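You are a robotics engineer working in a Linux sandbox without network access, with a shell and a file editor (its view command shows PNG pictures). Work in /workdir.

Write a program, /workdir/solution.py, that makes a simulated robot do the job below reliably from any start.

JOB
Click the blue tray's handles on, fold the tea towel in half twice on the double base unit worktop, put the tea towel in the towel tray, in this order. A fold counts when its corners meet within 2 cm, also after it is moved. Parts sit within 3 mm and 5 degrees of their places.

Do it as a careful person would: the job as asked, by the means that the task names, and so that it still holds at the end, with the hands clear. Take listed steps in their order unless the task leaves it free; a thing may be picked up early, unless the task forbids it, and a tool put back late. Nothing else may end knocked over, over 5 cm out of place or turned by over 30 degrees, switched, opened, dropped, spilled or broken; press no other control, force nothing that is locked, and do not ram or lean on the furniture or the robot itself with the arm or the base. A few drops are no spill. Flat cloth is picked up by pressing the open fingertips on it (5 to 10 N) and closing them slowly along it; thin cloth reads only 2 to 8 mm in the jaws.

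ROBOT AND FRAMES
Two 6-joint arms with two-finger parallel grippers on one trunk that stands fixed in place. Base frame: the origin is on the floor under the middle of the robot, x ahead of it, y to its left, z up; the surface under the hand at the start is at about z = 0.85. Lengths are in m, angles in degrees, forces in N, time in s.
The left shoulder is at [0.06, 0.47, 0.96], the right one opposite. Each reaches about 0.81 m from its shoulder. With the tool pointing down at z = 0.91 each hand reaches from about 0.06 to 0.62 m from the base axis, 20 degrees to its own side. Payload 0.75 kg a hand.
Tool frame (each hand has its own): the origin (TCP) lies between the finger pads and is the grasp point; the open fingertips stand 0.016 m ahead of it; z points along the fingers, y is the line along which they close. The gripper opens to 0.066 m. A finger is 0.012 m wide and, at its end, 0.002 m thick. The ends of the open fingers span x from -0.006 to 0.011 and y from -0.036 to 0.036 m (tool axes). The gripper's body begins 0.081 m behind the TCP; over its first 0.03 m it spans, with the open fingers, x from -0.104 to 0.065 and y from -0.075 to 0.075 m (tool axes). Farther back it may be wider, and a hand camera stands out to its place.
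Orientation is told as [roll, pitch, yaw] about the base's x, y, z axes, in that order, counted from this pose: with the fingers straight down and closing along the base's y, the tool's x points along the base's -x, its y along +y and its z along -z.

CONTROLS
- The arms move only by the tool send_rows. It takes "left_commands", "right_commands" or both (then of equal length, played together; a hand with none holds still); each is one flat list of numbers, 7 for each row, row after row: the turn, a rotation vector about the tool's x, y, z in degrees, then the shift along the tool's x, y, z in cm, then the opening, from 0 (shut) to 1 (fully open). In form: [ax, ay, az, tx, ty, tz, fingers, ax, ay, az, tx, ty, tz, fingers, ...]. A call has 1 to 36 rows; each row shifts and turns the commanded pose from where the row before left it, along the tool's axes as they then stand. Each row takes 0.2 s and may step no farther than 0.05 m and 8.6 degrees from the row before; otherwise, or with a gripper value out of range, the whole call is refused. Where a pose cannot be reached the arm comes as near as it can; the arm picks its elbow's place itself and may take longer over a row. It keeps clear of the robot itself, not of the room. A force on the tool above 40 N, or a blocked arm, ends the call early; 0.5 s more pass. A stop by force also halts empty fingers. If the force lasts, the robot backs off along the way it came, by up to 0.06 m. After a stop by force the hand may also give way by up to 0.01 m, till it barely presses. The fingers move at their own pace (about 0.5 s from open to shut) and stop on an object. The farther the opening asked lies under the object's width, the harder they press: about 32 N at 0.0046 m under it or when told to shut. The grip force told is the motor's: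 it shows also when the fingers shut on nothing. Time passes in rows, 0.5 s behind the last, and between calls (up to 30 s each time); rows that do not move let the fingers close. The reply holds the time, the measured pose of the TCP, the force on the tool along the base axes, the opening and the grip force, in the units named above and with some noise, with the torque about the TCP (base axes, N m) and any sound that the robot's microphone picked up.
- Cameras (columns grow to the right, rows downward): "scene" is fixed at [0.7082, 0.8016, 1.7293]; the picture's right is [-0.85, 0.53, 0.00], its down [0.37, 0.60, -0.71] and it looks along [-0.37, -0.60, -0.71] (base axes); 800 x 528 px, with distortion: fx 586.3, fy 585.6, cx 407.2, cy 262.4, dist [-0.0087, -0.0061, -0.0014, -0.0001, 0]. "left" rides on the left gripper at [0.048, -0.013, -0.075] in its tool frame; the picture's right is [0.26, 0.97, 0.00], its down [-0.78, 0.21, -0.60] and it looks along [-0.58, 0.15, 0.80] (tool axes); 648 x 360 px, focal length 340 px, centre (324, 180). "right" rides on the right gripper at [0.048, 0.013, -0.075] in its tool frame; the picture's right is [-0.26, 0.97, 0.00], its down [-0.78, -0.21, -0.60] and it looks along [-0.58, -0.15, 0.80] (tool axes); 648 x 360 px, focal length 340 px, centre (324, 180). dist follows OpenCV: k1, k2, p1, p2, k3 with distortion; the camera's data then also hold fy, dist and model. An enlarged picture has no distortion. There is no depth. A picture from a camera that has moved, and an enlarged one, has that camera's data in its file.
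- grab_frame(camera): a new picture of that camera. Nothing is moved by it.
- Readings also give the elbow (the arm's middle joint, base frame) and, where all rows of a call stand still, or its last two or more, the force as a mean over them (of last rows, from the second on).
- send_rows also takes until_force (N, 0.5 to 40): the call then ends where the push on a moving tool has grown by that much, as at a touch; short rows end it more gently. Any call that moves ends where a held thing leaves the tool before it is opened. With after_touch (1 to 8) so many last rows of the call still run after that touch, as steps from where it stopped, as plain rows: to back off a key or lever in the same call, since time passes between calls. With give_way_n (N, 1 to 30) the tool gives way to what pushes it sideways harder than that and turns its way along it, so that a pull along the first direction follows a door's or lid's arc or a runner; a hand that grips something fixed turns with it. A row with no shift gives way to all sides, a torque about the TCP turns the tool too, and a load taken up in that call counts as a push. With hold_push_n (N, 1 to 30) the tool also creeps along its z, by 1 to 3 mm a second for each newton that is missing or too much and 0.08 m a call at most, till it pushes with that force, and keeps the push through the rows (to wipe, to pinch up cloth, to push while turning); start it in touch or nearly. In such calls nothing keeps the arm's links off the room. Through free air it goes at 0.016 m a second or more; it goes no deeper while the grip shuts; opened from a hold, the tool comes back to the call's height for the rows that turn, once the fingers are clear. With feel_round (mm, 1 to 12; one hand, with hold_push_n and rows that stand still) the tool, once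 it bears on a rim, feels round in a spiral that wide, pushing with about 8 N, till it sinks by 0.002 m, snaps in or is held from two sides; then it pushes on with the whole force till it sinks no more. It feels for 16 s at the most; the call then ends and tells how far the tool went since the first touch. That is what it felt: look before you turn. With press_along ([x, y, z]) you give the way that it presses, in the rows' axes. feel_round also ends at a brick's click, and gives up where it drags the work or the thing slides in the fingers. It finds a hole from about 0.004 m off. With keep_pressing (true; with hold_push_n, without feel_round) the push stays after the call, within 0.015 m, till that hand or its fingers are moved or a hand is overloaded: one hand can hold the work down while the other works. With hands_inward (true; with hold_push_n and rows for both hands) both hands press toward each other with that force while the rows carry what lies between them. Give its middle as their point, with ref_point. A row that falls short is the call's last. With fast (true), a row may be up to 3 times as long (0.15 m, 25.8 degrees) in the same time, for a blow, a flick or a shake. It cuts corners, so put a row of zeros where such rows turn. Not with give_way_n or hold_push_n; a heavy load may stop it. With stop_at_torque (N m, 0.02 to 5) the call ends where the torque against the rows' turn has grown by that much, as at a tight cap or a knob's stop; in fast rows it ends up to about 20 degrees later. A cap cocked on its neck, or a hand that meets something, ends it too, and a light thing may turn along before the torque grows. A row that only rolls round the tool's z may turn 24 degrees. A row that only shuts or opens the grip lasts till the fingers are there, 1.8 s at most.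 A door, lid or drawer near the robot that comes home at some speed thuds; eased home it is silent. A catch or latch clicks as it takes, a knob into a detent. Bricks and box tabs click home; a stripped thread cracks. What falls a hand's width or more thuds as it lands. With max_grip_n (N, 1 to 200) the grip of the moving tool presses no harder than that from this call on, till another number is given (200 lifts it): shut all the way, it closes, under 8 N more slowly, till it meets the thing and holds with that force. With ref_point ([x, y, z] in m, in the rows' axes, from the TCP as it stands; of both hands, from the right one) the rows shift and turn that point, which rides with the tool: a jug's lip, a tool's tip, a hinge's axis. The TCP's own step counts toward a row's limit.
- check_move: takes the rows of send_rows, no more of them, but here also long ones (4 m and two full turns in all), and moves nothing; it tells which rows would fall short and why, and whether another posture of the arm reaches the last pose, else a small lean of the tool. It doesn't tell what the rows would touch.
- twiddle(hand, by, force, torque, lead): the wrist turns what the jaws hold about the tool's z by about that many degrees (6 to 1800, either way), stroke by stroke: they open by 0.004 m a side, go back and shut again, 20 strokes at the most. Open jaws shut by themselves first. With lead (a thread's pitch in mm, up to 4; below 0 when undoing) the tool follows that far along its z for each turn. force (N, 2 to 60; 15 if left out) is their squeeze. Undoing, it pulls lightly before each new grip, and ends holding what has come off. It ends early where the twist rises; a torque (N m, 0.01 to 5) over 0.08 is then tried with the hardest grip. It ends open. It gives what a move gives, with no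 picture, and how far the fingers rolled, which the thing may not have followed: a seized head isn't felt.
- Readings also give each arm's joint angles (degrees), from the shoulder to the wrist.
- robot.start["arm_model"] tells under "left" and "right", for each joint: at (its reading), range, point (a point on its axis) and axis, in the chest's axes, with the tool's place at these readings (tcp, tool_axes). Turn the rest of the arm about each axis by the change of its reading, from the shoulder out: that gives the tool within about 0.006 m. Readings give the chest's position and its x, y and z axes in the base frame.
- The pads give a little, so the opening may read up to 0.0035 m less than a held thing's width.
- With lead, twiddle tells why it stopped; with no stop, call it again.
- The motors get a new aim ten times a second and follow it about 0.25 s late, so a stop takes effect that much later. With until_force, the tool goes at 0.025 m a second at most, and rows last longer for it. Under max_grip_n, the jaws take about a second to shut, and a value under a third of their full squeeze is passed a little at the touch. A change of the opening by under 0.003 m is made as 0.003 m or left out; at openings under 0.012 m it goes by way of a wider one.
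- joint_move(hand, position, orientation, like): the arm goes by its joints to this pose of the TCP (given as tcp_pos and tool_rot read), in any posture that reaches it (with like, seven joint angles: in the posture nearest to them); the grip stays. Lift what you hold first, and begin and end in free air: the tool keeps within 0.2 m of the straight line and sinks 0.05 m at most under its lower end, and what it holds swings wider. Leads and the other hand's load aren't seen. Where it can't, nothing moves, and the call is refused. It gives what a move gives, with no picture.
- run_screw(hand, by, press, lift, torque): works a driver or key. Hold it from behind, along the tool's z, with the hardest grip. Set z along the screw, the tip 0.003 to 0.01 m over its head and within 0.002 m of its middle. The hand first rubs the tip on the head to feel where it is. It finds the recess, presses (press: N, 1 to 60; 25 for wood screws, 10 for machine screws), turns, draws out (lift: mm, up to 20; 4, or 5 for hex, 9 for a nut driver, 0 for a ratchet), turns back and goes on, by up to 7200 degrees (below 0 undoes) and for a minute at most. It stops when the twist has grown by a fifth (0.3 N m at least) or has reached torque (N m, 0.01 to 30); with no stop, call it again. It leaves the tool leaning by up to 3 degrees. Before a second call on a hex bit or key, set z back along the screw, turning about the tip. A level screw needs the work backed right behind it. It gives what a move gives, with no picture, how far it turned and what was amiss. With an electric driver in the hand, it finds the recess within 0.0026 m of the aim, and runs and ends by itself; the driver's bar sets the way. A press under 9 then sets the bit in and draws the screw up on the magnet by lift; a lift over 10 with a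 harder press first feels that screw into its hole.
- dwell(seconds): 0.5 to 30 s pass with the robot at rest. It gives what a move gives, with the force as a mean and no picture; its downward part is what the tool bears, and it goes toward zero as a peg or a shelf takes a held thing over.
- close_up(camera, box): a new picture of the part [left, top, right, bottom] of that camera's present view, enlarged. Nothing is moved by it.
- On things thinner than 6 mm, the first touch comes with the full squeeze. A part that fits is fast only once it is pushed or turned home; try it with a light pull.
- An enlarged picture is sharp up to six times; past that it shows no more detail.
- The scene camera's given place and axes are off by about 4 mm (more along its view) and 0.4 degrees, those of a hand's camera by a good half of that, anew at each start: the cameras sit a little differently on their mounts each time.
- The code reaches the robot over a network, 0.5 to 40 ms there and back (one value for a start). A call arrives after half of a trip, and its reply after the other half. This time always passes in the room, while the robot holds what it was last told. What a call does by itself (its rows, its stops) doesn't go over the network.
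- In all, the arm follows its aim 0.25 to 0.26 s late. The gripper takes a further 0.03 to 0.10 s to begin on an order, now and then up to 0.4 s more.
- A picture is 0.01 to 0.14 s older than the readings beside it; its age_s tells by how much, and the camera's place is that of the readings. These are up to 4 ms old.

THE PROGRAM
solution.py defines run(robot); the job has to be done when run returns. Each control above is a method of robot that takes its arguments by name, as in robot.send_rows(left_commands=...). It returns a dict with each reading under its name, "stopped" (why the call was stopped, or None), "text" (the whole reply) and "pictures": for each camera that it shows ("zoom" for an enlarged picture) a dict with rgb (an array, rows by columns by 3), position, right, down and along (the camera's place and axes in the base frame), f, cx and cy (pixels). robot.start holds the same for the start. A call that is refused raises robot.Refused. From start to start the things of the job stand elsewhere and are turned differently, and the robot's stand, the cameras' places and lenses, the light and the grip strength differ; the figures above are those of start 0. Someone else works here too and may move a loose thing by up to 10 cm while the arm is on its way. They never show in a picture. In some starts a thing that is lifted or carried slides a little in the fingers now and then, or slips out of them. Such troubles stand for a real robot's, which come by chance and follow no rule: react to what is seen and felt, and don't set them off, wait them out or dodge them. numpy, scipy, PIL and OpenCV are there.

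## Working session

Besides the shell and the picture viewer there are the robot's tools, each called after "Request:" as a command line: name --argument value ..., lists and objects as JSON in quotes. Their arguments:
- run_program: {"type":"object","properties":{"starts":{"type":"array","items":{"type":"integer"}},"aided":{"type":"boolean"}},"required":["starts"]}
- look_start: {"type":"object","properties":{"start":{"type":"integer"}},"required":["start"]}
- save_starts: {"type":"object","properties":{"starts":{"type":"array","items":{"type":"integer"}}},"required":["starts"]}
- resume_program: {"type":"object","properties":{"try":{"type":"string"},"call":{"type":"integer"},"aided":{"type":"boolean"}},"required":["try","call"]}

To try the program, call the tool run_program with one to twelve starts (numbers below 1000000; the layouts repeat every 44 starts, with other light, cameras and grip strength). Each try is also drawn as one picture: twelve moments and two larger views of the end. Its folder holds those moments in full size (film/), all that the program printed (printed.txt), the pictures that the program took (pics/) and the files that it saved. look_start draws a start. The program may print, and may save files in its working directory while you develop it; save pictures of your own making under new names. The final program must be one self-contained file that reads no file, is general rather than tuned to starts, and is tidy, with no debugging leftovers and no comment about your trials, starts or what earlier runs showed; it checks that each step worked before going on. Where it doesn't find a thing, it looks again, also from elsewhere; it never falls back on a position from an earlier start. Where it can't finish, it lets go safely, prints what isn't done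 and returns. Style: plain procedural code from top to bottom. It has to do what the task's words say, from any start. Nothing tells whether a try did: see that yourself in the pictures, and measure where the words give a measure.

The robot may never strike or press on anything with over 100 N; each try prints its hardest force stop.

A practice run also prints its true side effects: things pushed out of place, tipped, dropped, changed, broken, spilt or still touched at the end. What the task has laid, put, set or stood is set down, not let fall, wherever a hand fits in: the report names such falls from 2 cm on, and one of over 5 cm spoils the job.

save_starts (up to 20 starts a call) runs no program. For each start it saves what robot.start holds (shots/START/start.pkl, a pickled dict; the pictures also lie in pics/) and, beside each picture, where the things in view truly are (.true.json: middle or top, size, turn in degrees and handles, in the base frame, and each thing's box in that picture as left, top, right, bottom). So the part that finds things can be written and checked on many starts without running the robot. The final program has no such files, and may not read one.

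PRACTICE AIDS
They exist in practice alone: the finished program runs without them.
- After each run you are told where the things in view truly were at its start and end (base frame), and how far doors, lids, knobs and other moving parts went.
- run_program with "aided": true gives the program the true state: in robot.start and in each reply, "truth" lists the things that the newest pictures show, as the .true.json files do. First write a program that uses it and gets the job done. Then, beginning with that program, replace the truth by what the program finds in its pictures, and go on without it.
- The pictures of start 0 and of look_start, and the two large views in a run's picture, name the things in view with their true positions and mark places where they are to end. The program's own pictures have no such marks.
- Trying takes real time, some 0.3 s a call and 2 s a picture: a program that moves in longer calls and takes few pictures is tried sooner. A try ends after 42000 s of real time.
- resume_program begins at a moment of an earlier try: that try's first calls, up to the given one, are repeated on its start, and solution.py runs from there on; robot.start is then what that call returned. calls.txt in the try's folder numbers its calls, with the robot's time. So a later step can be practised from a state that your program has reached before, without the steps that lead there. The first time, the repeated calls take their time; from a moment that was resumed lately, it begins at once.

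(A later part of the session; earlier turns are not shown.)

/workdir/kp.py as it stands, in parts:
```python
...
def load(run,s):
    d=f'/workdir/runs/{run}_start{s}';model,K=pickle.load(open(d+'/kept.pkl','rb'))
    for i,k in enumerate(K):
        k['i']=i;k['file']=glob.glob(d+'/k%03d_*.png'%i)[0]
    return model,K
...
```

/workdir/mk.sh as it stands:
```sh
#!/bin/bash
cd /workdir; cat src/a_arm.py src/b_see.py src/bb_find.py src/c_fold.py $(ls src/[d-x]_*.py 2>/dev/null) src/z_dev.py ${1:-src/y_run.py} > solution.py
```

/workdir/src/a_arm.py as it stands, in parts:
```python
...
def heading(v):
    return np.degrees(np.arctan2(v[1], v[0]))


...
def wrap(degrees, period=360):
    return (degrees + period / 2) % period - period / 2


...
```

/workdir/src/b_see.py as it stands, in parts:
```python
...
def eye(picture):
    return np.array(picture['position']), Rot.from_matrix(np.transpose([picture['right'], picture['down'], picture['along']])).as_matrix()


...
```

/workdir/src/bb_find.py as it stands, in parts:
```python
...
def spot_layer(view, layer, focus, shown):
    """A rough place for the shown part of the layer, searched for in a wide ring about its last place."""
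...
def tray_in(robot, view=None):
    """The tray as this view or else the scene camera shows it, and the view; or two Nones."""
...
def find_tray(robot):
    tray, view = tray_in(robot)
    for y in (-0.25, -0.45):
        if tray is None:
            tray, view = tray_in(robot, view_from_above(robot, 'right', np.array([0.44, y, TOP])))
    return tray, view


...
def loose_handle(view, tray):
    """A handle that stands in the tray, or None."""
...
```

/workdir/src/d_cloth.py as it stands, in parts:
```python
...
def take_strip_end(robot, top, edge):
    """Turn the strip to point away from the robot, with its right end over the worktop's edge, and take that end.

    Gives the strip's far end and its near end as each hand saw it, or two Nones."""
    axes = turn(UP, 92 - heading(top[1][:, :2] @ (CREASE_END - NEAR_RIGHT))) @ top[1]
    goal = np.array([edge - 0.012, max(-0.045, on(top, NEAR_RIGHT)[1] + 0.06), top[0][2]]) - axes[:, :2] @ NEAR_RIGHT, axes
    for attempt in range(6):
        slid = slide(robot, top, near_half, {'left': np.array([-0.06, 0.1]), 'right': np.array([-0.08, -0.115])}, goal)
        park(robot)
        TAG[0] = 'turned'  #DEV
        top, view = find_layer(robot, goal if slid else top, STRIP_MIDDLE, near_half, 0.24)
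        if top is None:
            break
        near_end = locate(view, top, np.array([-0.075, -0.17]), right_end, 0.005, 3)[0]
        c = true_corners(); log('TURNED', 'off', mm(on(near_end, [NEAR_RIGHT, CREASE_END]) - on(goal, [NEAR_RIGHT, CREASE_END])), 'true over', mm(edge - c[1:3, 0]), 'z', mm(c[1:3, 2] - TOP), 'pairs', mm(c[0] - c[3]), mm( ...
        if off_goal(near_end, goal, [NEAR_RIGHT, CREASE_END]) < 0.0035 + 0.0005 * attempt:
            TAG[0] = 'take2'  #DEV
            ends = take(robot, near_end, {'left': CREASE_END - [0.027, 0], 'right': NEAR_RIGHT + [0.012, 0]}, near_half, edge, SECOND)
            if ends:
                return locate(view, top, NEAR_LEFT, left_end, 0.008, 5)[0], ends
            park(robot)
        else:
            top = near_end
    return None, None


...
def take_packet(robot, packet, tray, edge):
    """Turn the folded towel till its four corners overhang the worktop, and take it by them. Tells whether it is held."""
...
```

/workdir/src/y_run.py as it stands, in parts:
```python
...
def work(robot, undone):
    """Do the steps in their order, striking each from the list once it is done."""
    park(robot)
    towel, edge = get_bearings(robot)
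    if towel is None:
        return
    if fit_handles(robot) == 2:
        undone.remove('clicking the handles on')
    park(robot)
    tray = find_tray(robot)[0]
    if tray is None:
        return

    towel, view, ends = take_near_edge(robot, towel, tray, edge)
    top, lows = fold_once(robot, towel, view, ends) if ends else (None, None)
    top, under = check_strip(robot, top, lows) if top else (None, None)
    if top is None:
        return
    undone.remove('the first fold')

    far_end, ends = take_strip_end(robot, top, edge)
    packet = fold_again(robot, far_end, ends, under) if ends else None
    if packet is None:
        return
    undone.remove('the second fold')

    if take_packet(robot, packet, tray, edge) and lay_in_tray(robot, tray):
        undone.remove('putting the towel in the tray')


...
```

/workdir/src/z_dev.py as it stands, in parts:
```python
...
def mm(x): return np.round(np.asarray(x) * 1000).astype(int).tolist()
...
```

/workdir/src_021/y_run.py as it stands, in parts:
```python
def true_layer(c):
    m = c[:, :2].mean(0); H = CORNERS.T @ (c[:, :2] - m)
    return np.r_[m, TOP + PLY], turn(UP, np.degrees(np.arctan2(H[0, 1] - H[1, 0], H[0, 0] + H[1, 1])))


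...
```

```bash
cd /workdir && sed -i 's/on(top, NEAR_RIGHT)\[1\] + 0.06)/on(top, NEAR_RIGHT)[1] + 0.075)/' src/d_cloth.py && python - <<'EOF'
s=open('/workdir/src/y_run.py').read()
s=s.replace("""    if take_packet(robot, packet, tray, edge) and""","""    tray = find_tray(robot)[0] or tray
    if take_packet(robot, packet, tray, edge) and""")
open('/workdir/src/y_run.py','w').write(s)
EOF
./mk.sh && LIM=0.004 python dry.py 14 16 && cat > t_h2.py <<'EOF'
import pickle,numpy as np,cv2,solution as S,glob,sys
S.log=lambda *a:None;S.dev_outline=lambda *a:None;S.dev_draw=lambda *a:None
from multiprocessing import Pool
def one(d):
    m,K=pickle.load(open(d+'/kept.pkl','rb'));out=[]
    idx=[i for i,k in enumerate(K) if k['tag']=='tray']
    def V(i):
        p=dict(K[i]['pic'],rgb=cv2.imread(glob.glob(f'{d}/k{i:03d}_*.png')[0])[...,::-1].copy());return p,S.eye(p)
    for a,b in zip(idx[::2],idx[1::2]):
        Q=[V(a),V(b)];S.scene_view=lambda *a:Q.pop(0)
        tr,view=S.tray_in(None)
        if tr is None: out.append('none');continue
        h=S.loose_handle(view,tr)
        t=[t for t in K[b]['truth'] if t['name']=='towel tray'][0]
        out.append('%s %.1f %s'%(S.mm((tr[0]-t['centre']-K[b]['offset'])[:2]),S.wrap(S.heading(tr[1][:,0])-t['yaw'],180),'H' if h else '-'))
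    g=S.spot_layer(V(0),(np.array([0.45,0.05,0.852]),np.eye(3)),S.MIDDLE,S.everywhere);t=S.true_layer(np.array([t for t in K[0]['truth'] if t['name']=='tea towel'][0]['own_corners']))
    return d[9:]+' '+' | '.join(out)+' towel %s %.0f'%(S.mm(g[0]-t[0]),S.heading(g[1][:,0])-S.heading(t[1][:,0]))
for l in Pool(8).map(one,sorted(glob.glob('runs/%s_*'%sys.argv[1]))): print(l)
EOF
python t_h2.py 024
```

```text
-- 14 calls 105 t 225
    tray right -5 #62 fold_once/lay_down; singular left 0 #80 fold_again/carry_over; tray right 3 #82 fold_again/lay_down
-- 16 calls 105 t 222
    singular left 1 #80 fold_again/carry_over
start107 [2, -11] -0.2 H | [2, -11] 0.0 H | [3, -10] -0.1 - | [3, -10] -0.1 - towel [-2, -10, 0] -1
start14 [5, -1] -0.2 H | [6, 0] 0.2 H | [6, 0] 0.3 - | [6, 0] 0.3 - towel [1, 5, 0] -1
start171 [0, -2] -0.1 H | [0, -2] -0.2 H | [0, -1] -0.4 - | [0, -1] -0.5 - towel [5, 1, 0] -1
start179 [2, -3] -0.1 H | [3, -2] -0.1 H | [2, -2] 0.0 - | [2, -2] 0.0 - towel [4, 10, 0] -1
start245 [2, -2] 0.3 H | [2, -2] 0.3 H | [3, -2] 0.4 - | [3, -2] 0.4 - towel [3, 0, 0] -1
start296 [2, -3] 0.2 H | [1, -2] 0.2 H | [1, -3] 0.5 - | [1, -3] 0.5 - towel [-1, 6, 0] 0
start333 [-1, -4] 0.1 H | [-1, -4] 0.1 H | [-1, -3] 0.3 - | [-1, -3] 0.3 - towel [7, 14, 0] -1
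start381 [0, 0] 0.4 H | [0, 0] 0.3 H | [0, 0] 0.3 H towel [-6, -4, 0] -0
start428 [4, -4] 0.7 H | [4, -3] 0.4 H | [3, -4] 1.0 - | [3, -4] 1.0 - towel [-9, 7, 0] 0
start456 [1, 8] -0.4 H | [1, 8] 0.2 H | [1, 8] 0.5 - | [1, 8] 0.5 - towel [6, 15, 0] -1
start51 [-1, -1] 0.3 H | [0, -1] 0.3 H | [0, -1] 0.7 - | [0, -1] 0.7 - towel [14, 3, 0] -1
start513 [2, 1] 0.2 H | [3, 1] -0.4 H | [3, 1] -0.1 - | [3, 1] -0.1 - towel [-12, -14, 0] -0
```

Request:
run_program --starts '[3,49,97,144,192,241,287,335,382,431,479,526]' --aided true

```text
start 3: the program ran to its end; ended at 335 s after 229 calls; force stops 0; side effects: none; picture: runs/025_start3/film.png
truly, at the start (base frame, m): towel tray middle [0.404, -0.266, 0.876], turned -91.0 degrees; tray handle middle [0.395, -0.211, 0.877], turned -95.0 degrees; tray handle middle [0.393, -0.301, 0.877], turned -87.0 degrees; tea towel middle [0.469, 0.101, 0.851], its own corners [[0.287, 0.276, 0.855], [0.333, -0.084, 0.854], [0.632, -0.063, 0.852], [0.587, 0.297, 0.851]], 100% lying open; double base unit worktop top [0.598, 0.235, 0.85], turned -90.0 degrees; cloth tray top [0.404, -0.266, 0.854], turned -91.0 degrees; kettle switch middle [0.6, -0.319, 0.888], turned to 0.0 degrees (shut 0.0, open 14.0); kettle lid middle [0.709, -0.303, 1.065], turned to -0.0 degrees (shut 0.0, open 82.0); electric kettle middle [0.699, -0.33, 0.964], turned -110.0 degrees; mug middle [0.59, -0.49, 0.897], turned -120.0 degrees; kettle base middle [0.71, -0.3, 0.861], turned -110.0 degrees
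truly, at the end (base frame, m): towel tray middle [0.405, -0.267, 0.876], turned -91.0 degrees; tray handle middle [0.407, -0.139, 0.913], turned -91.0 degrees; tray handle middle [0.402, -0.395, 0.913], turned -91.0 degrees; tea towel middle [0.422, -0.275, 0.861], its own corners [[0.315, -0.191, 0.861], [0.436, -0.351, 0.866], [0.326, -0.207, 0.862], [0.321, -0.202, 0.855]], 30% lying open; cloth tray top [0.405, -0.267, 0.854], turned -91.0 degrees; steel mixing bowl middle [0.43, 0.44, 0.912], turned -90.0 degrees; tumbler middle [0.62, -0.65, 0.896], turned -90.0 degrees
truly, parts that move: kettle switch turns from 0 (shut) to 14 (open) degrees: 0 at the start, 0 to 0 on the way, 0 at the end; kettle lid turns from 0 (shut) to 82 (open) degrees: -0 at the start, -0 to -0 on the way, -0 at the end; food waste caddy lid turns from 0 (shut) to 108 (open) degrees: -0 at the start, -0 to -0 on the way, -0 at the end; food waste caddy handle turns from -94 (shut) to 94 (open) degrees: -94 at the start, -94 to -94 on the way, -94 at the end; right double base unit door turns from 0 (shut) to 108 (open) degrees: 0 at the start, 0 to 0 on the way, 0 at the end; left double base unit door turns from 0 (shut) to 108 (open) degrees: 0 at the start, 0 to 0 on the way, 0 at the end; top drawer slides from 0 (shut) to 565 (open) mm: 0 at the start, 0 to 0 on the way, 0 at the end; second drawer slides from 0 (shut) to 565 (open) mm: 0 at the start, 0 to 0 on the way, 0 at the end

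start 49: the program ran to its end; ended at 302 s after 213 calls; force stops 0; side effects: none; picture: runs/025_start49/film.png
truly, at the start (base frame, m): towel tray middle [0.381, -0.292, 0.876], turned -91.0 degrees; tray handle middle [0.372, -0.237, 0.877], turned -95.0 degrees; tray handle middle [0.371, -0.327, 0.877], turned -87.0 degrees; tea towel middle [0.475, 0.094, 0.851], its own corners [[0.287, 0.262, 0.855], [0.345, -0.097, 0.854], [0.644, -0.064, 0.852], [0.586, 0.294, 0.851]], 100% lying open; double base unit worktop top [0.598, 0.235, 0.85], turned -90.0 degrees; cloth tray top [0.381, -0.292, 0.854], turned -91.0 degrees; kettle switch middle [0.6, -0.319, 0.888], turned to 0.0 degrees (shut 0.0, open 14.0); kettle lid middle [0.709, -0.304, 1.065], turned to -0.0 degrees (shut 0.0, open 82.0); mug middle [0.59, -0.49, 0.897], turned -120.0 degrees
truly, at the end (base frame, m): towel tray middle [0.383, -0.294, 0.876], turned -91.0 degrees; tray handle middle [0.385, -0.166, 0.913], turned -91.0 degrees; tray handle middle [0.381, -0.422, 0.913], turned -91.0 degrees; tea towel middle [0.394, -0.292, 0.859], its own corners [[0.293, -0.232, 0.855], [0.298, -0.237, 0.861], [0.296, -0.221, 0.864], [0.302, -0.239, 0.855]], 29% lying open; double base unit worktop top [0.598, 0.235, 0.85], turned -90.0 degrees; cloth tray top [0.383, -0.294, 0.854], turned -91.0 degrees; steel mixing bowl middle [0.43, 0.44, 0.912], turned -90.0 degrees
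truly, parts that move: kettle switch turns from 0 (shut) to 14 (open) degrees: 0 at the start, 0 to 0 on the way, 0 at the end; kettle lid turns from 0 (shut) to 82 (open) degrees: -0 at the start, -0 to -0 on the way, -0 at the end; food waste caddy lid turns from 0 (shut) to 108 (open) degrees: -0 at the start, -0 to -0 on the way, -0 at the end; food waste caddy handle turns from -94 (shut) to 94 (open) degrees: -94 at the start, -94 to -94 on the way, -94 at the end; right double base unit door turns from 0 (shut) to 108 (open) degrees: 0 at the start, 0 to 0 on the way, 0 at the end; left double base unit door turns from 0 (shut) to 108 (open) degrees: 0 at the start, 0 to 0 on the way, 0 at the end; top drawer slides from 0 (shut) to 565 (open) mm: 0 at the start, 0 to 0 on the way, 0 at the end; second drawer slides from 0 (shut) to 565 (open) mm: 0 at the start, 0 to 0 on the way, 0 at the end

start 97: the program ran to its end; ended at 287 s after 195 calls; force stops 0; side effects: none; picture: runs/025_start97/film.png
truly, at the start (base frame, m): towel tray middle [0.384, -0.285, 0.876], turned -86.0 degrees; tray handle middle [0.37, -0.23, 0.877], turned -90.0 degrees; tray handle middle [0.377, -0.32, 0.877], turned -82.0 degrees; tea towel middle [0.494, 0.096, 0.851], its own corners [[0.317, 0.276, 0.855], [0.352, -0.086, 0.854], [0.652, -0.072, 0.852], [0.618, 0.289, 0.851]], 100% lying open; double base unit worktop top [0.598, 0.235, 0.85], turned -90.0 degrees; cloth tray top [0.384, -0.285, 0.854], turned -86.0 degrees; kettle switch middle [0.6, -0.319, 0.888], turned to 0.0 degrees (shut 0.0, open 14.0); kettle lid middle [0.709, -0.303, 1.065], turned to -0.0 degrees (shut 0.0, open 82.0); mug middle [0.59, -0.49, 0.897], turned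 -120.0 degrees; electric kettle middle [0.699, -0.33, 0.964], turned -110.0 degrees; kettle base middle [0.71, -0.3, 0.861], turned -110.0 degrees
truly, at the end (base frame, m): towel tray middle [0.384, -0.282, 0.876], turned -86.0 degrees; tray handle middle [0.375, -0.154, 0.913], turned -86.0 degrees; tray handle middle [0.392, -0.41, 0.913], turned -86.0 degrees; tea towel middle [0.388, -0.286, 0.858], its own corners [[0.28, -0.237, 0.855], [0.292, -0.235, 0.861], [0.289, -0.221, 0.863], [0.29, -0.24, 0.855]], 29% lying open; double base unit worktop top [0.598, 0.235, 0.85], turned -90.0 degrees; cloth tray top [0.384, -0.282, 0.854], turned -86.0 degrees; steel mixing bowl middle [0.43, 0.44, 0.912], turned -90.0 degrees
truly, parts that move: kettle switch turns from 0 (shut) to 14 (open) degrees: 0 at the start, 0 to 0 on the way, 0 at the end; kettle lid turns from 0 (shut) to 82 (open) degrees: -0 at the start, -0 to -0 on the way, -0 at the end; food waste caddy lid turns from 0 (shut) to 108 (open) degrees: -0 at the start, -0 to -0 on the way, -0 at the end; food waste caddy handle turns from -94 (shut) to 94 (open) degrees: -94 at the start, -94 to -94 on the way, -94 at the end; right double base unit door turns from 0 (shut) to 108 (open) degrees: 0 at the start, 0 to 0 on the way, 0 at the end; left double base unit door turns from 0 (shut) to 108 (open) degrees: 0 at the start, 0 to 0 on the way, 0 at the end; top drawer slides from 0 (shut) to 565 (open) mm: 0 at the start, 0 to 0 on the way, 0 at the end; second drawer slides from 0 (shut) to 565 (open) mm: 0 at the start, 0 to 0 on the way, 0 at the end

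start 144: the program ran to its end; ended at 339 s after 221 calls; force stops 0; side effects: none; picture: runs/025_start144/film.png
truly, at the start (base frame, m): towel tray middle [0.386, -0.29, 0.876], turned -87.0 degrees; tray handle middle [0.373, -0.235, 0.877], turned -91.0 degrees; tray handle middle [0.378, -0.325, 0.877], turned -83.0 degrees; tea towel middle [0.472, 0.096, 0.851], its own corners [[0.311, 0.291, 0.855], [0.314, -0.072, 0.854], [0.615, -0.086, 0.852], [0.612, 0.277, 0.851]], 100% lying open; double base unit worktop top [0.598, 0.235, 0.85], turned -90.0 degrees; cloth tray top [0.386, -0.29, 0.854], turned -87.0 degrees; kettle switch middle [0.6, -0.319, 0.888], turned to 0.0 degrees (shut 0.0, open 14.0); kettle lid middle [0.709, -0.303, 1.065], turned to -0.0 degrees (shut 0.0, open 82.0); mug middle [0.59, -0.49, 0.897], turned -120.0 degrees; electric kettle middle [0.699, -0.33, 0.964], turned -110.0 degrees; kettle base middle [0.71, -0.3, 0.861], turned -110.0 degrees
truly, at the end (base frame, m): towel tray middle [0.387, -0.289, 0.876], turned -87.0 degrees; tray handle middle [0.381, -0.161, 0.913], turned -87.0 degrees; tray handle middle [0.394, -0.417, 0.913], turned -87.0 degrees; tea towel middle [0.405, -0.284, 0.86], its own corners [[0.296, -0.242, 0.855], [0.3, -0.245, 0.86], [0.295, -0.231, 0.862], [0.308, -0.247, 0.855]], 28% lying open; double base unit worktop top [0.598, 0.235, 0.85], turned -90.0 degrees; cloth tray top [0.387, -0.289, 0.854], turned -87.0 degrees; steel mixing bowl middle [0.43, 0.44, 0.912], turned -90.0 degrees
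truly, parts that move: kettle switch turns from 0 (shut) to 14 (open) degrees: 0 at the start, 0 to 0 on the way, 0 at the end; kettle lid turns from 0 (shut) to 82 (open) degrees: -0 at the start, -0 to -0 on the way, -0 at the end; food waste caddy lid turns from 0 (shut) to 108 (open) degrees: -0 at the start, -0 to -0 on the way, -0 at the end; food waste caddy handle turns from -94 (shut) to 94 (open) degrees: -94 at the start, -94 to -94 on the way, -94 at the end; right double base unit door turns from 0 (shut) to 108 (open) degrees: 0 at the start, 0 to 0 on the way, 0 at the end; left double base unit door turns from 0 (shut) to 108 (open) degrees: 0 at the start, 0 to 0 on the way, 0 at the end; top drawer slides from 0 (shut) to 565 (open) mm: 0 at the start, 0 to 0 on the way, 0 at the end; second drawer slides from 0 (shut) to 565 (open) mm: 0 at the start, 0 to 0 on the way, 0 at the end

start 192: the program ran to its end; ended at 302 s after 212 calls; force stops 0; side effects: none; picture: runs/025_start192/film.png
truly, at the start (base frame, m): towel tray middle [0.389, -0.317, 0.876], turned 98.0 degrees; tray handle middle [0.407, -0.37, 0.877], turned 94.0 degrees; tray handle middle [0.394, -0.28, 0.877], turned 102.0 degrees; tea towel middle [0.431, 0.144, 0.851], its own corners [[0.268, 0.337, 0.855], [0.275, -0.026, 0.854], [0.576, -0.037, 0.852], [0.569, 0.327, 0.851]], 100% lying open; double base unit worktop top [0.598, 0.285, 0.85], turned -90.0 degrees; cloth tray top [0.389, -0.317, 0.854], turned 98.0 degrees; kettle switch middle [0.6, -0.269, 0.888], turned to 0.0 degrees (shut 0.0, open 14.0); kettle lid middle [0.709, -0.254, 1.065], turned to -0.0 degrees (shut 0.0, open 82.0); mug middle [0.59, -0.44, 0.897], turned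 -120.0 degrees
truly, at the end (base frame, m): towel tray middle [0.389, -0.317, 0.876], turned 98.0 degrees; tray handle middle [0.408, -0.443, 0.913], turned 97.0 degrees; tray handle middle [0.371, -0.19, 0.913], turned 98.0 degrees; tea towel middle [0.394, -0.317, 0.858], its own corners [[0.281, -0.28, 0.861], [0.292, -0.282, 0.86], [0.286, -0.264, 0.862], [0.29, -0.284, 0.855]], 29% lying open; double base unit worktop top [0.598, 0.285, 0.85], turned -90.0 degrees; cloth tray top [0.389, -0.317, 0.854], turned 98.0 degrees; steel mixing bowl middle [0.43, 0.49, 0.912], turned -90.0 degrees
truly, parts that move: kettle switch turns from 0 (shut) to 14 (open) degrees: 0 at the start, 0 to 0 on the way, 0 at the end; kettle lid turns from 0 (shut) to 82 (open) degrees: -0 at the start, -0 to -0 on the way, -0 at the end; right double base unit door turns from 0 (shut) to 108 (open) degrees: 0 at the start, 0 to 0 on the way, 0 at the end; food waste caddy lid turns from 0 (shut) to 108 (open) degrees: -0 at the start, -0 to -0 on the way, -0 at the end; food waste caddy handle turns from -94 (shut) to 94 (open) degrees: -94 at the start, -94 to -94 on the way, -94 at the end; left double base unit door turns from 0 (shut) to 108 (open) degrees: 0 at the start, 0 to 0 on the way, 0 at the end; top drawer slides from 0 (shut) to 565 (open) mm: 0 at the start, 0 to 0 on the way, 0 at the end; second drawer slides from 0 (shut) to 565 (open) mm: 0 at the start, 0 to 0 on the way, 0 at the end

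start 241: the program ran to its end; ended at 295 s after 201 calls; force stops 0; side effects: none; picture: runs/025_start241/film.png
truly, at the start (base frame, m): towel tray middle [0.382, -0.345, 0.876], turned -93.0 degrees; tray handle middle [0.375, -0.289, 0.877], turned -97.0 degrees; tray handle middle [0.37, -0.379, 0.877], turned -89.0 degrees; tea towel middle [0.445, 0.045, 0.851], its own corners [[0.285, 0.24, 0.855], [0.287, -0.123, 0.854], [0.586, -0.138, 0.852], [0.586, 0.225, 0.851]], 100% lying open; double base unit worktop top [0.598, 0.185, 0.85], turned -90.0 degrees; cloth tray top [0.382, -0.345, 0.854], turned -93.0 degrees; steel mixing bowl middle [0.43, 0.39, 0.912], turned -90.0 degrees; kettle switch middle [0.6, -0.369, 0.888], turned to 0.0 degrees (shut 0.0, open 14.0); food waste caddy lid middle [0.729, 0.38, 1.045], turned to -0.0 degrees (shut 0.0, open 108.0); mug middle [0.59, -0.54, 0.897], turned -120.0 degrees; food waste caddy middle [0.73, 0.38, 0.944], turned -90.0 degrees; electric kettle middle [0.699, -0.38, 0.964], turned -110.0 degrees; kettle base middle [0.71, -0.35, 0.861], turned -110.0 degrees; top drawer middle [0.528, -0.475, 0.726], slid to 0.0 (shut 0.0, open 0.565); food waste caddy handle middle [0.824, 0.38, 1.003], turned to -94.0 degrees (shut -94.0, open 94.0)
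truly, at the end (base frame, m): towel tray middle [0.381, -0.344, 0.876], turned -93.0 degrees; tray handle middle [0.388, -0.216, 0.913], turned -93.0 degrees; tray handle middle [0.374, -0.472, 0.913], turned -93.0 degrees; tea towel middle [0.387, -0.339, 0.859], its own corners [[0.291, -0.271, 0.855], [0.295, -0.277, 0.86], [0.291, -0.265, 0.86], [0.302, -0.277, 0.855]], 29% lying open; double base unit worktop top [0.598, 0.185, 0.85], turned -90.0 degrees; cloth tray top [0.381, -0.344, 0.854], turned -93.0 degrees; steel mixing bowl middle [0.43, 0.39, 0.912], turned -90.0 degrees; mug middle [0.59, -0.54, 0.897], turned -120.0 degrees
truly, parts that move: kettle switch turns from 0 (shut) to 14 (open) degrees: 0 at the start, 0 to 0 on the way, 0 at the end; food waste caddy lid turns from 0 (shut) to 108 (open) degrees: -0 at the start, -0 to -0 on the way, -0 at the end; top drawer slides from 0 (shut) to 565 (open) mm: 0 at the start, 0 to 0 on the way, 0 at the end; food waste caddy handle turns from -94 (shut) to 94 (open) degrees: -94 at the start, -94 to -94 on the way, -94 at the end; right double base unit door turns from 0 (shut) to 108 (open) degrees: 0 at the start, 0 to 0 on the way, 0 at the end; second drawer slides from 0 (shut) to 565 (open) mm: 0 at the start, 0 to 0 on the way, 0 at the end; left double base unit door turns from 0 (shut) to 108 (open) degrees: 0 at the start, 0 to 0 on the way, 0 at the end; kettle lid turns from 0 (shut) to 82 (open) degrees: -0 at the start, -0 to -0 on the way, -0 at the end

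start 287: the program ran to its end; ended at 276 s after 182 calls; force stops 0; side effects: none; picture: runs/025_start287/film.png
truly, at the start (base frame, m): towel tray middle [0.369, -0.27, 0.876], turned 172.0 degrees; tray handle middle [0.425, -0.267, 0.877], turned 168.0 degrees; tray handle middle [0.335, -0.255, 0.877], turned 176.0 degrees; tea towel middle [0.457, 0.105, 0.851], its own corners [[0.28, 0.286, 0.855], [0.315, -0.076, 0.854], [0.615, -0.064, 0.852], [0.581, 0.297, 0.851]], 100% lying open; double base unit worktop top [0.598, 0.235, 0.85], turned -90.0 degrees; cloth tray top [0.369, -0.27, 0.854], turned 172.0 degrees; kettle switch middle [0.6, -0.319, 0.888], turned to 0.0 degrees (shut 0.0, open 14.0); mug middle [0.59, -0.49, 0.897], turned -120.0 degrees; kettle lid middle [0.709, -0.303, 1.065], turned to -0.0 degrees (shut 0.0, open 82.0); electric kettle middle [0.699, -0.33, 0.964], turned -110.0 degrees; top drawer middle [0.528, -0.425, 0.726], slid to 0.0 (shut 0.0, open 0.565); kettle base middle [0.71, -0.3, 0.861], turned -110.0 degrees
truly, at the end (base frame, m): towel tray middle [0.368, -0.27, 0.876], turned 173.0 degrees; tray handle middle [0.495, -0.287, 0.913], turned 173.0 degrees; tray handle middle [0.241, -0.254, 0.913], turned 173.0 degrees; tea towel middle [0.377, -0.278, 0.861], its own corners [[0.291, -0.193, 0.856], [0.291, -0.209, 0.862], [0.289, -0.197, 0.864], [0.302, -0.202, 0.855]], 27% lying open; double base unit worktop top [0.598, 0.235, 0.85], turned -90.0 degrees; cloth tray top [0.368, -0.27, 0.854], turned 173.0 degrees; steel mixing bowl middle [0.43, 0.44, 0.912], turned -90.0 degrees
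truly, parts that move: kettle switch turns from 0 (shut) to 14 (open) degrees: 0 at the start, 0 to 0 on the way, 0 at the end; kettle lid turns from 0 (shut) to 82 (open) degrees: -0 at the start, -0 to -0 on the way, -0 at the end; top drawer slides from 0 (shut) to 565 (open) mm: 0 at the start, 0 to 0 on the way, 0 at the end; food waste caddy lid turns from 0 (shut) to 108 (open) degrees: -0 at the start, -0 to -0 on the way, -0 at the end; right double base unit door turns from 0 (shut) to 108 (open) degrees: 0 at the start, 0 to 0 on the way, 0 at the end; food waste caddy handle turns from -94 (shut) to 94 (open) degrees: -94 at the start, -94 to -94 on the way, -94 at the end; second drawer slides from 0 (shut) to 565 (open) mm: 0 at the start, 0 to 0 on the way, 0 at the end; left double base unit door turns from 0 (shut) to 108 (open) degrees: 0 at the start, 0 to 0 on the way, 0 at the end

start 335: the program ran to its end; ended at 268 s after 182 calls; force stops 0; side effects: none; picture: runs/025_start335/film.png
truly, at the start (base frame, m): towel tray middle [0.437, -0.371, 0.876], turned -84.0 degrees; tray handle middle [0.421, -0.317, 0.877], turned -88.0 degrees; tray handle middle [0.431, -0.407, 0.877], turned -80.0 degrees; tea towel middle [0.48, 0.042, 0.851], its own corners [[0.299, 0.218, 0.855], [0.342, -0.143, 0.854], [0.642, -0.124, 0.852], [0.6, 0.237, 0.851]], 100% lying open; double base unit worktop top [0.648, 0.185, 0.85], turned -90.0 degrees; cloth tray top [0.437, -0.371, 0.854], turned -84.0 degrees; steel mixing bowl middle [0.48, 0.39, 0.912], turned -90.0 degrees; food waste caddy lid middle [0.779, 0.38, 1.045], turned to -0.0 degrees (shut 0.0, open 108.0); food waste caddy middle [0.78, 0.38, 0.944], turned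 -90.0 degrees
truly, at the end (base frame, m): towel tray middle [0.437, -0.371, 0.876], turned -84.0 degrees; tray handle middle [0.423, -0.244, 0.913], turned -84.0 degrees; tray handle middle [0.451, -0.498, 0.913], turned -84.0 degrees; tea towel middle [0.449, -0.372, 0.86], its own corners [[0.331, -0.314, 0.866], [0.446, -0.433, 0.862], [0.353, -0.31, 0.864], [0.338, -0.314, 0.855]], 30% lying open; double base unit worktop top [0.648, 0.185, 0.85], turned -90.0 degrees; cloth tray top [0.437, -0.371, 0.854], turned -84.0 degrees; steel mixing bowl middle [0.48, 0.39, 0.912], turned -90.0 degrees
truly, parts that move: food waste caddy lid turns from 0 (shut) to 108 (open) degrees: -0 at the start, -0 to -0 on the way, -0 at the end; kettle switch turns from 0 (shut) to 14 (open) degrees: 0 at the start, 0 to 0 on the way, 0 at the end; kettle lid turns from 0 (shut) to 82 (open) degrees: -0 at the start, -0 to -0 on the way, -0 at the end; food waste caddy handle turns from -94 (shut) to 94 (open) degrees: -94 at the start, -94 to -94 on the way, -94 at the end; right double base unit door turns from 0 (shut) to 108 (open) degrees: 0 at the start, 0 to 0 on the way, 0 at the end; top drawer slides from 0 (shut) to 565 (open) mm: 0 at the start, 0 to 0 on the way, 0 at the end; second drawer slides from 0 (shut) to 565 (open) mm: 0 at the start, 0 to 0 on the way, 0 at the end; third drawer slides from 0 (shut) to 565 (open) mm: 0 at the start, 0 to 0 on the way, 0 at the end

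start 382: the program ran to its end; ended at 314 s after 219 calls; force stops 0; side effects: none; picture: runs/025_start382/film.png
truly, at the start (base frame, m): towel tray middle [0.382, -0.266, 0.876], turned -92.0 degrees; tray handle middle [0.375, -0.211, 0.877], turned -96.0 degrees; tray handle middle [0.371, -0.301, 0.877], turned -88.0 degrees; tea towel middle [0.428, 0.102, 0.851], its own corners [[0.259, 0.29, 0.855], [0.278, -0.073, 0.854], [0.578, -0.074, 0.852], [0.561, 0.289, 0.851]], 100% lying open; double base unit worktop top [0.598, 0.235, 0.85], turned -90.0 degrees; cloth tray top [0.382, -0.266, 0.854], turned -92.0 degrees; kettle switch middle [0.6, -0.319, 0.888], turned to 0.0 degrees (shut 0.0, open 14.0)
truly, at the end (base frame, m): towel tray middle [0.378, -0.265, 0.876], turned -92.0 degrees; tray handle middle [0.382, -0.137, 0.913], turned -92.0 degrees; tray handle middle [0.375, -0.393, 0.913], turned -92.0 degrees; tea towel middle [0.381, -0.276, 0.859], its own corners [[0.283, -0.207, 0.855], [0.29, -0.222, 0.862], [0.288, -0.202, 0.864], [0.292, -0.208, 0.855]], 28% lying open; double base unit worktop top [0.598, 0.235, 0.85], turned -90.0 degrees; cloth tray top [0.378, -0.265, 0.854], turned -92.0 degrees; steel mixing bowl middle [0.43, 0.44, 0.912], turned -90.0 degrees
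truly, parts that move: kettle switch turns from 0 (shut) to 14 (open) degrees: 0 at the start, 0 to 0 on the way, 0 at the end; food waste caddy lid turns from 0 (shut) to 108 (open) degrees: -0 at the start, -0 to -0 on the way, -0 at the end; kettle lid turns from 0 (shut) to 82 (open) degrees: -0 at the start, -0 to -0 on the way, -0 at the end; food waste caddy handle turns from -94 (shut) to 94 (open) degrees: -94 at the start, -94 to -94 on the way, -94 at the end; left double base unit door turns from 0 (shut) to 108 (open) degrees: 0 at the start, 0 to 0 on the way, 0 at the end; right double base unit door turns from 0 (shut) to 108 (open) degrees: 0 at the start, 0 to 0 on the way, 0 at the end; top drawer slides from 0 (shut) to 565 (open) mm: 0 at the start, 0 to 0 on the way, 0 at the end; second drawer slides from 0 (shut) to 565 (open) mm: 0 at the start, 0 to 0 on the way, 0 at the end

start 431: the program ran to its end; ended at 286 s after 191 calls; force stops 0; side effects: none; picture: runs/025_start431/film.png
truly, at the start (base frame, m): towel tray middle [0.434, -0.261, 0.876], turned 0.0 degrees; tray handle middle [0.379, -0.271, 0.877], turned -4.0 degrees; tray handle middle [0.469, -0.271, 0.877], turned 4.0 degrees; tea towel middle [0.475, 0.077, 0.851], its own corners [[0.302, 0.261, 0.855], [0.329, -0.102, 0.854], [0.629, -0.095, 0.852], [0.603, 0.267, 0.851]], 100% lying open; double base unit worktop top [0.598, 0.235, 0.85], turned -90.0 degrees; cloth tray top [0.434, -0.261, 0.854], turned 0.0 degrees; kettle switch middle [0.6, -0.319, 0.888], turned to 0.0 degrees (shut 0.0, open 14.0); kettle lid middle [0.709, -0.303, 1.065], turned to -0.0 degrees (shut 0.0, open 82.0)
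truly, at the end (base frame, m): towel tray middle [0.435, -0.263, 0.876], turned 0.0 degrees; tray handle middle [0.307, -0.264, 0.913], turned 0.0 degrees; tray handle middle [0.563, -0.262, 0.913], turned 1.0 degrees; tea towel middle [0.442, -0.268, 0.861], its own corners [[0.343, -0.194, 0.856], [0.351, -0.209, 0.861], [0.35, -0.194, 0.865], [0.351, -0.204, 0.855]], 28% lying open; double base unit worktop top [0.598, 0.235, 0.85], turned -90.0 degrees; cloth tray top [0.435, -0.263, 0.854], turned 0.0 degrees; steel mixing bowl middle [0.43, 0.44, 0.912], turned -90.0 degrees
truly, parts that move: kettle switch turns from 0 (shut) to 14 (open) degrees: 0 at the start, 0 to 0 on the way, 0 at the end; kettle lid turns from 0 (shut) to 82 (open) degrees: -0 at the start, -0 to -0 on the way, -0 at the end; food waste caddy lid turns from 0 (shut) to 108 (open) degrees: -0 at the start, -0 to -0 on the way, -0 at the end; food waste caddy handle turns from -94 (shut) to 94 (open) degrees: -94 at the start, -94 to -94 on the way, -94 at the end; right double base unit door turns from 0 (shut) to 108 (open) degrees: 0 at the start, 0 to 0 on the way, 0 at the end; left double base unit door turns from 0 (shut) to 108 (open) degrees: 0 at the start, 0 to 0 on the way, 0 at the end; top drawer slides from 0 (shut) to 565 (open) mm: 0 at the start, 0 to 0 on the way, 0 at the end; second drawer slides from 0 (shut) to 565 (open) mm: 0 at the start, 0 to 0 on the way, 0 at the end

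start 479: the program ran to its end; ended at 300 s after 193 calls; force stops 0; side effects: none; picture: runs/025_start479/film.png
truly, at the start (base frame, m): towel tray middle [0.422, -0.287, 0.876], turned 171.0 degrees; tray handle middle [0.478, -0.286, 0.877], turned 167.0 degrees; tray handle middle [0.389, -0.272, 0.877], turned 175.0 degrees; tea towel middle [0.45, 0.038, 0.851], its own corners [[0.278, 0.223, 0.855], [0.303, -0.14, 0.854], [0.603, -0.136, 0.852], [0.579, 0.227, 0.851]], 100% lying open; double base unit worktop top [0.598, 0.185, 0.85], turned -90.0 degrees; cloth tray top [0.422, -0.287, 0.854], turned 171.0 degrees; kettle switch middle [0.6, -0.369, 0.888], turned to 0.0 degrees (shut 0.0, open 14.0); kettle lid middle [0.709, -0.354, 1.065], turned to -0.0 degrees (shut 0.0, open 82.0); mug middle [0.59, -0.54, 0.897], turned -120.0 degrees; electric kettle middle [0.699, -0.38, 0.964], turned -110.0 degrees; kettle base middle [0.71, -0.35, 0.861], turned -110.0 degrees; top drawer middle [0.528, -0.475, 0.726], slid to 0.0 (shut 0.0, open 0.565); tumbler middle [0.62, -0.7, 0.896], turned -90.0 degrees; steel mixing bowl middle [0.43, 0.39, 0.912], turned -90.0 degrees
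truly, at the end (base frame, m): towel tray middle [0.422, -0.289, 0.876], turned 171.0 degrees; tray handle middle [0.549, -0.309, 0.913], turned 171.0 degrees; tray handle middle [0.296, -0.269, 0.913], turned 170.0 degrees; tea towel middle [0.427, -0.295, 0.859], its own corners [[0.341, -0.205, 0.856], [0.352, -0.221, 0.861], [0.352, -0.208, 0.864], [0.349, -0.214, 0.855]], 28% lying open; double base unit worktop top [0.598, 0.185, 0.85], turned -90.0 degrees; cloth tray top [0.422, -0.289, 0.854], turned 171.0 degrees; steel mixing bowl middle [0.43, 0.39, 0.912], turned -90.0 degrees; mug middle [0.59, -0.54, 0.897], turned -120.0 degrees; tumbler middle [0.62, -0.7, 0.896], turned -90.0 degrees
truly, parts that move: kettle switch turns from 0 (shut) to 14 (open) degrees: 0 at the start, 0 to 0 on the way, 0 at the end; kettle lid turns from 0 (shut) to 82 (open) degrees: -0 at the start, -0 to -0 on the way, -0 at the end; top drawer slides from 0 (shut) to 565 (open) mm: 0 at the start, 0 to 0 on the way, 0 at the end; right double base unit door turns from 0 (shut) to 108 (open) degrees: 0 at the start, 0 to 0 on the way, 0 at the end; food waste caddy lid turns from 0 (shut) to 108 (open) degrees: -0 at the start, -0 to -0 on the way, -0 at the end; food waste caddy handle turns from -94 (shut) to 94 (open) degrees: -94 at the start, -94 to -94 on the way, -94 at the end; second drawer slides from 0 (shut) to 565 (open) mm: 0 at the start, 0 to 0 on the way, 0 at the end; left double base unit door turns from 0 (shut) to 108 (open) degrees: 0 at the start, 0 to 0 on the way, 0 at the end

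start 526: the program ran to its end; ended at 146 s after 107 calls; force stops 0; side effects: none; picture: runs/025_start526/film.png
truly, at the start (base frame, m): towel tray middle [0.388, -0.36, 0.876], turned -92.0 degrees; tray handle middle [0.379, -0.305, 0.877], turned -96.0 degrees; tray handle middle [0.377, -0.395, 0.877], turned -88.0 degrees; tea towel middle [0.48, 0.051, 0.851], its own corners [[0.303, 0.231, 0.855], [0.338, -0.131, 0.854], [0.638, -0.118, 0.852], [0.604, 0.244, 0.851]], 100% lying open; double base unit worktop top [0.598, 0.185, 0.85], turned -90.0 degrees; cloth tray top [0.388, -0.36, 0.854], turned -92.0 degrees; kettle switch middle [0.6, -0.369, 0.888], turned to 0.0 degrees (shut 0.0, open 14.0); kettle lid middle [0.709, -0.353, 1.065], turned to -0.0 degrees (shut 0.0, open 82.0); mug middle [0.59, -0.54, 0.897], turned -120.0 degrees; electric kettle middle [0.699, -0.38, 0.964], turned -110.0 degrees; kettle base middle [0.71, -0.35, 0.861], turned -110.0 degrees; steel mixing bowl middle [0.43, 0.39, 0.912], turned -90.0 degrees
truly, at the end (base frame, m): towel tray middle [0.389, -0.356, 0.876], turned -92.0 degrees; tray handle middle [0.392, -0.228, 0.913], turned -92.0 degrees; tray handle middle [0.385, -0.484, 0.913], turned -92.0 degrees; tea towel middle [0.399, 0.049, 0.853], its own corners [[0.406, 0.226, 0.853], [0.423, -0.084, 0.862], [0.499, -0.146, 0.852], [0.526, 0.218, 0.851]], 73% lying open; double base unit worktop top [0.598, 0.185, 0.85], turned -90.0 degrees; cloth tray top [0.389, -0.356, 0.854], turned -92.0 degrees; steel mixing bowl middle [0.43, 0.39, 0.912], turned -90.0 degrees
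truly, parts that move: kettle switch turns from 0 (shut) to 14 (open) degrees: 0 at the start, 0 to 0 on the way, 0 at the end; kettle lid turns from 0 (shut) to 82 (open) degrees: -0 at the start, -0 to -0 on the way, -0 at the end; food waste caddy lid turns from 0 (shut) to 108 (open) degrees: -0 at the start, -0 to -0 on the way, -0 at the end; right double base unit door turns from 0 (shut) to 108 (open) degrees: 0 at the start, 0 to 0 on the way, 0 at the end; food waste caddy handle turns from -94 (shut) to 94 (open) degrees: -94 at the start, -94 to -94 on the way, -94 at the end; left double base unit door turns from 0 (shut) to 108 (open) degrees: 0 at the start, 0 to 0 on the way, 0 at the end
Not done: the first fold, the second fold, putting the towel in the tray
```

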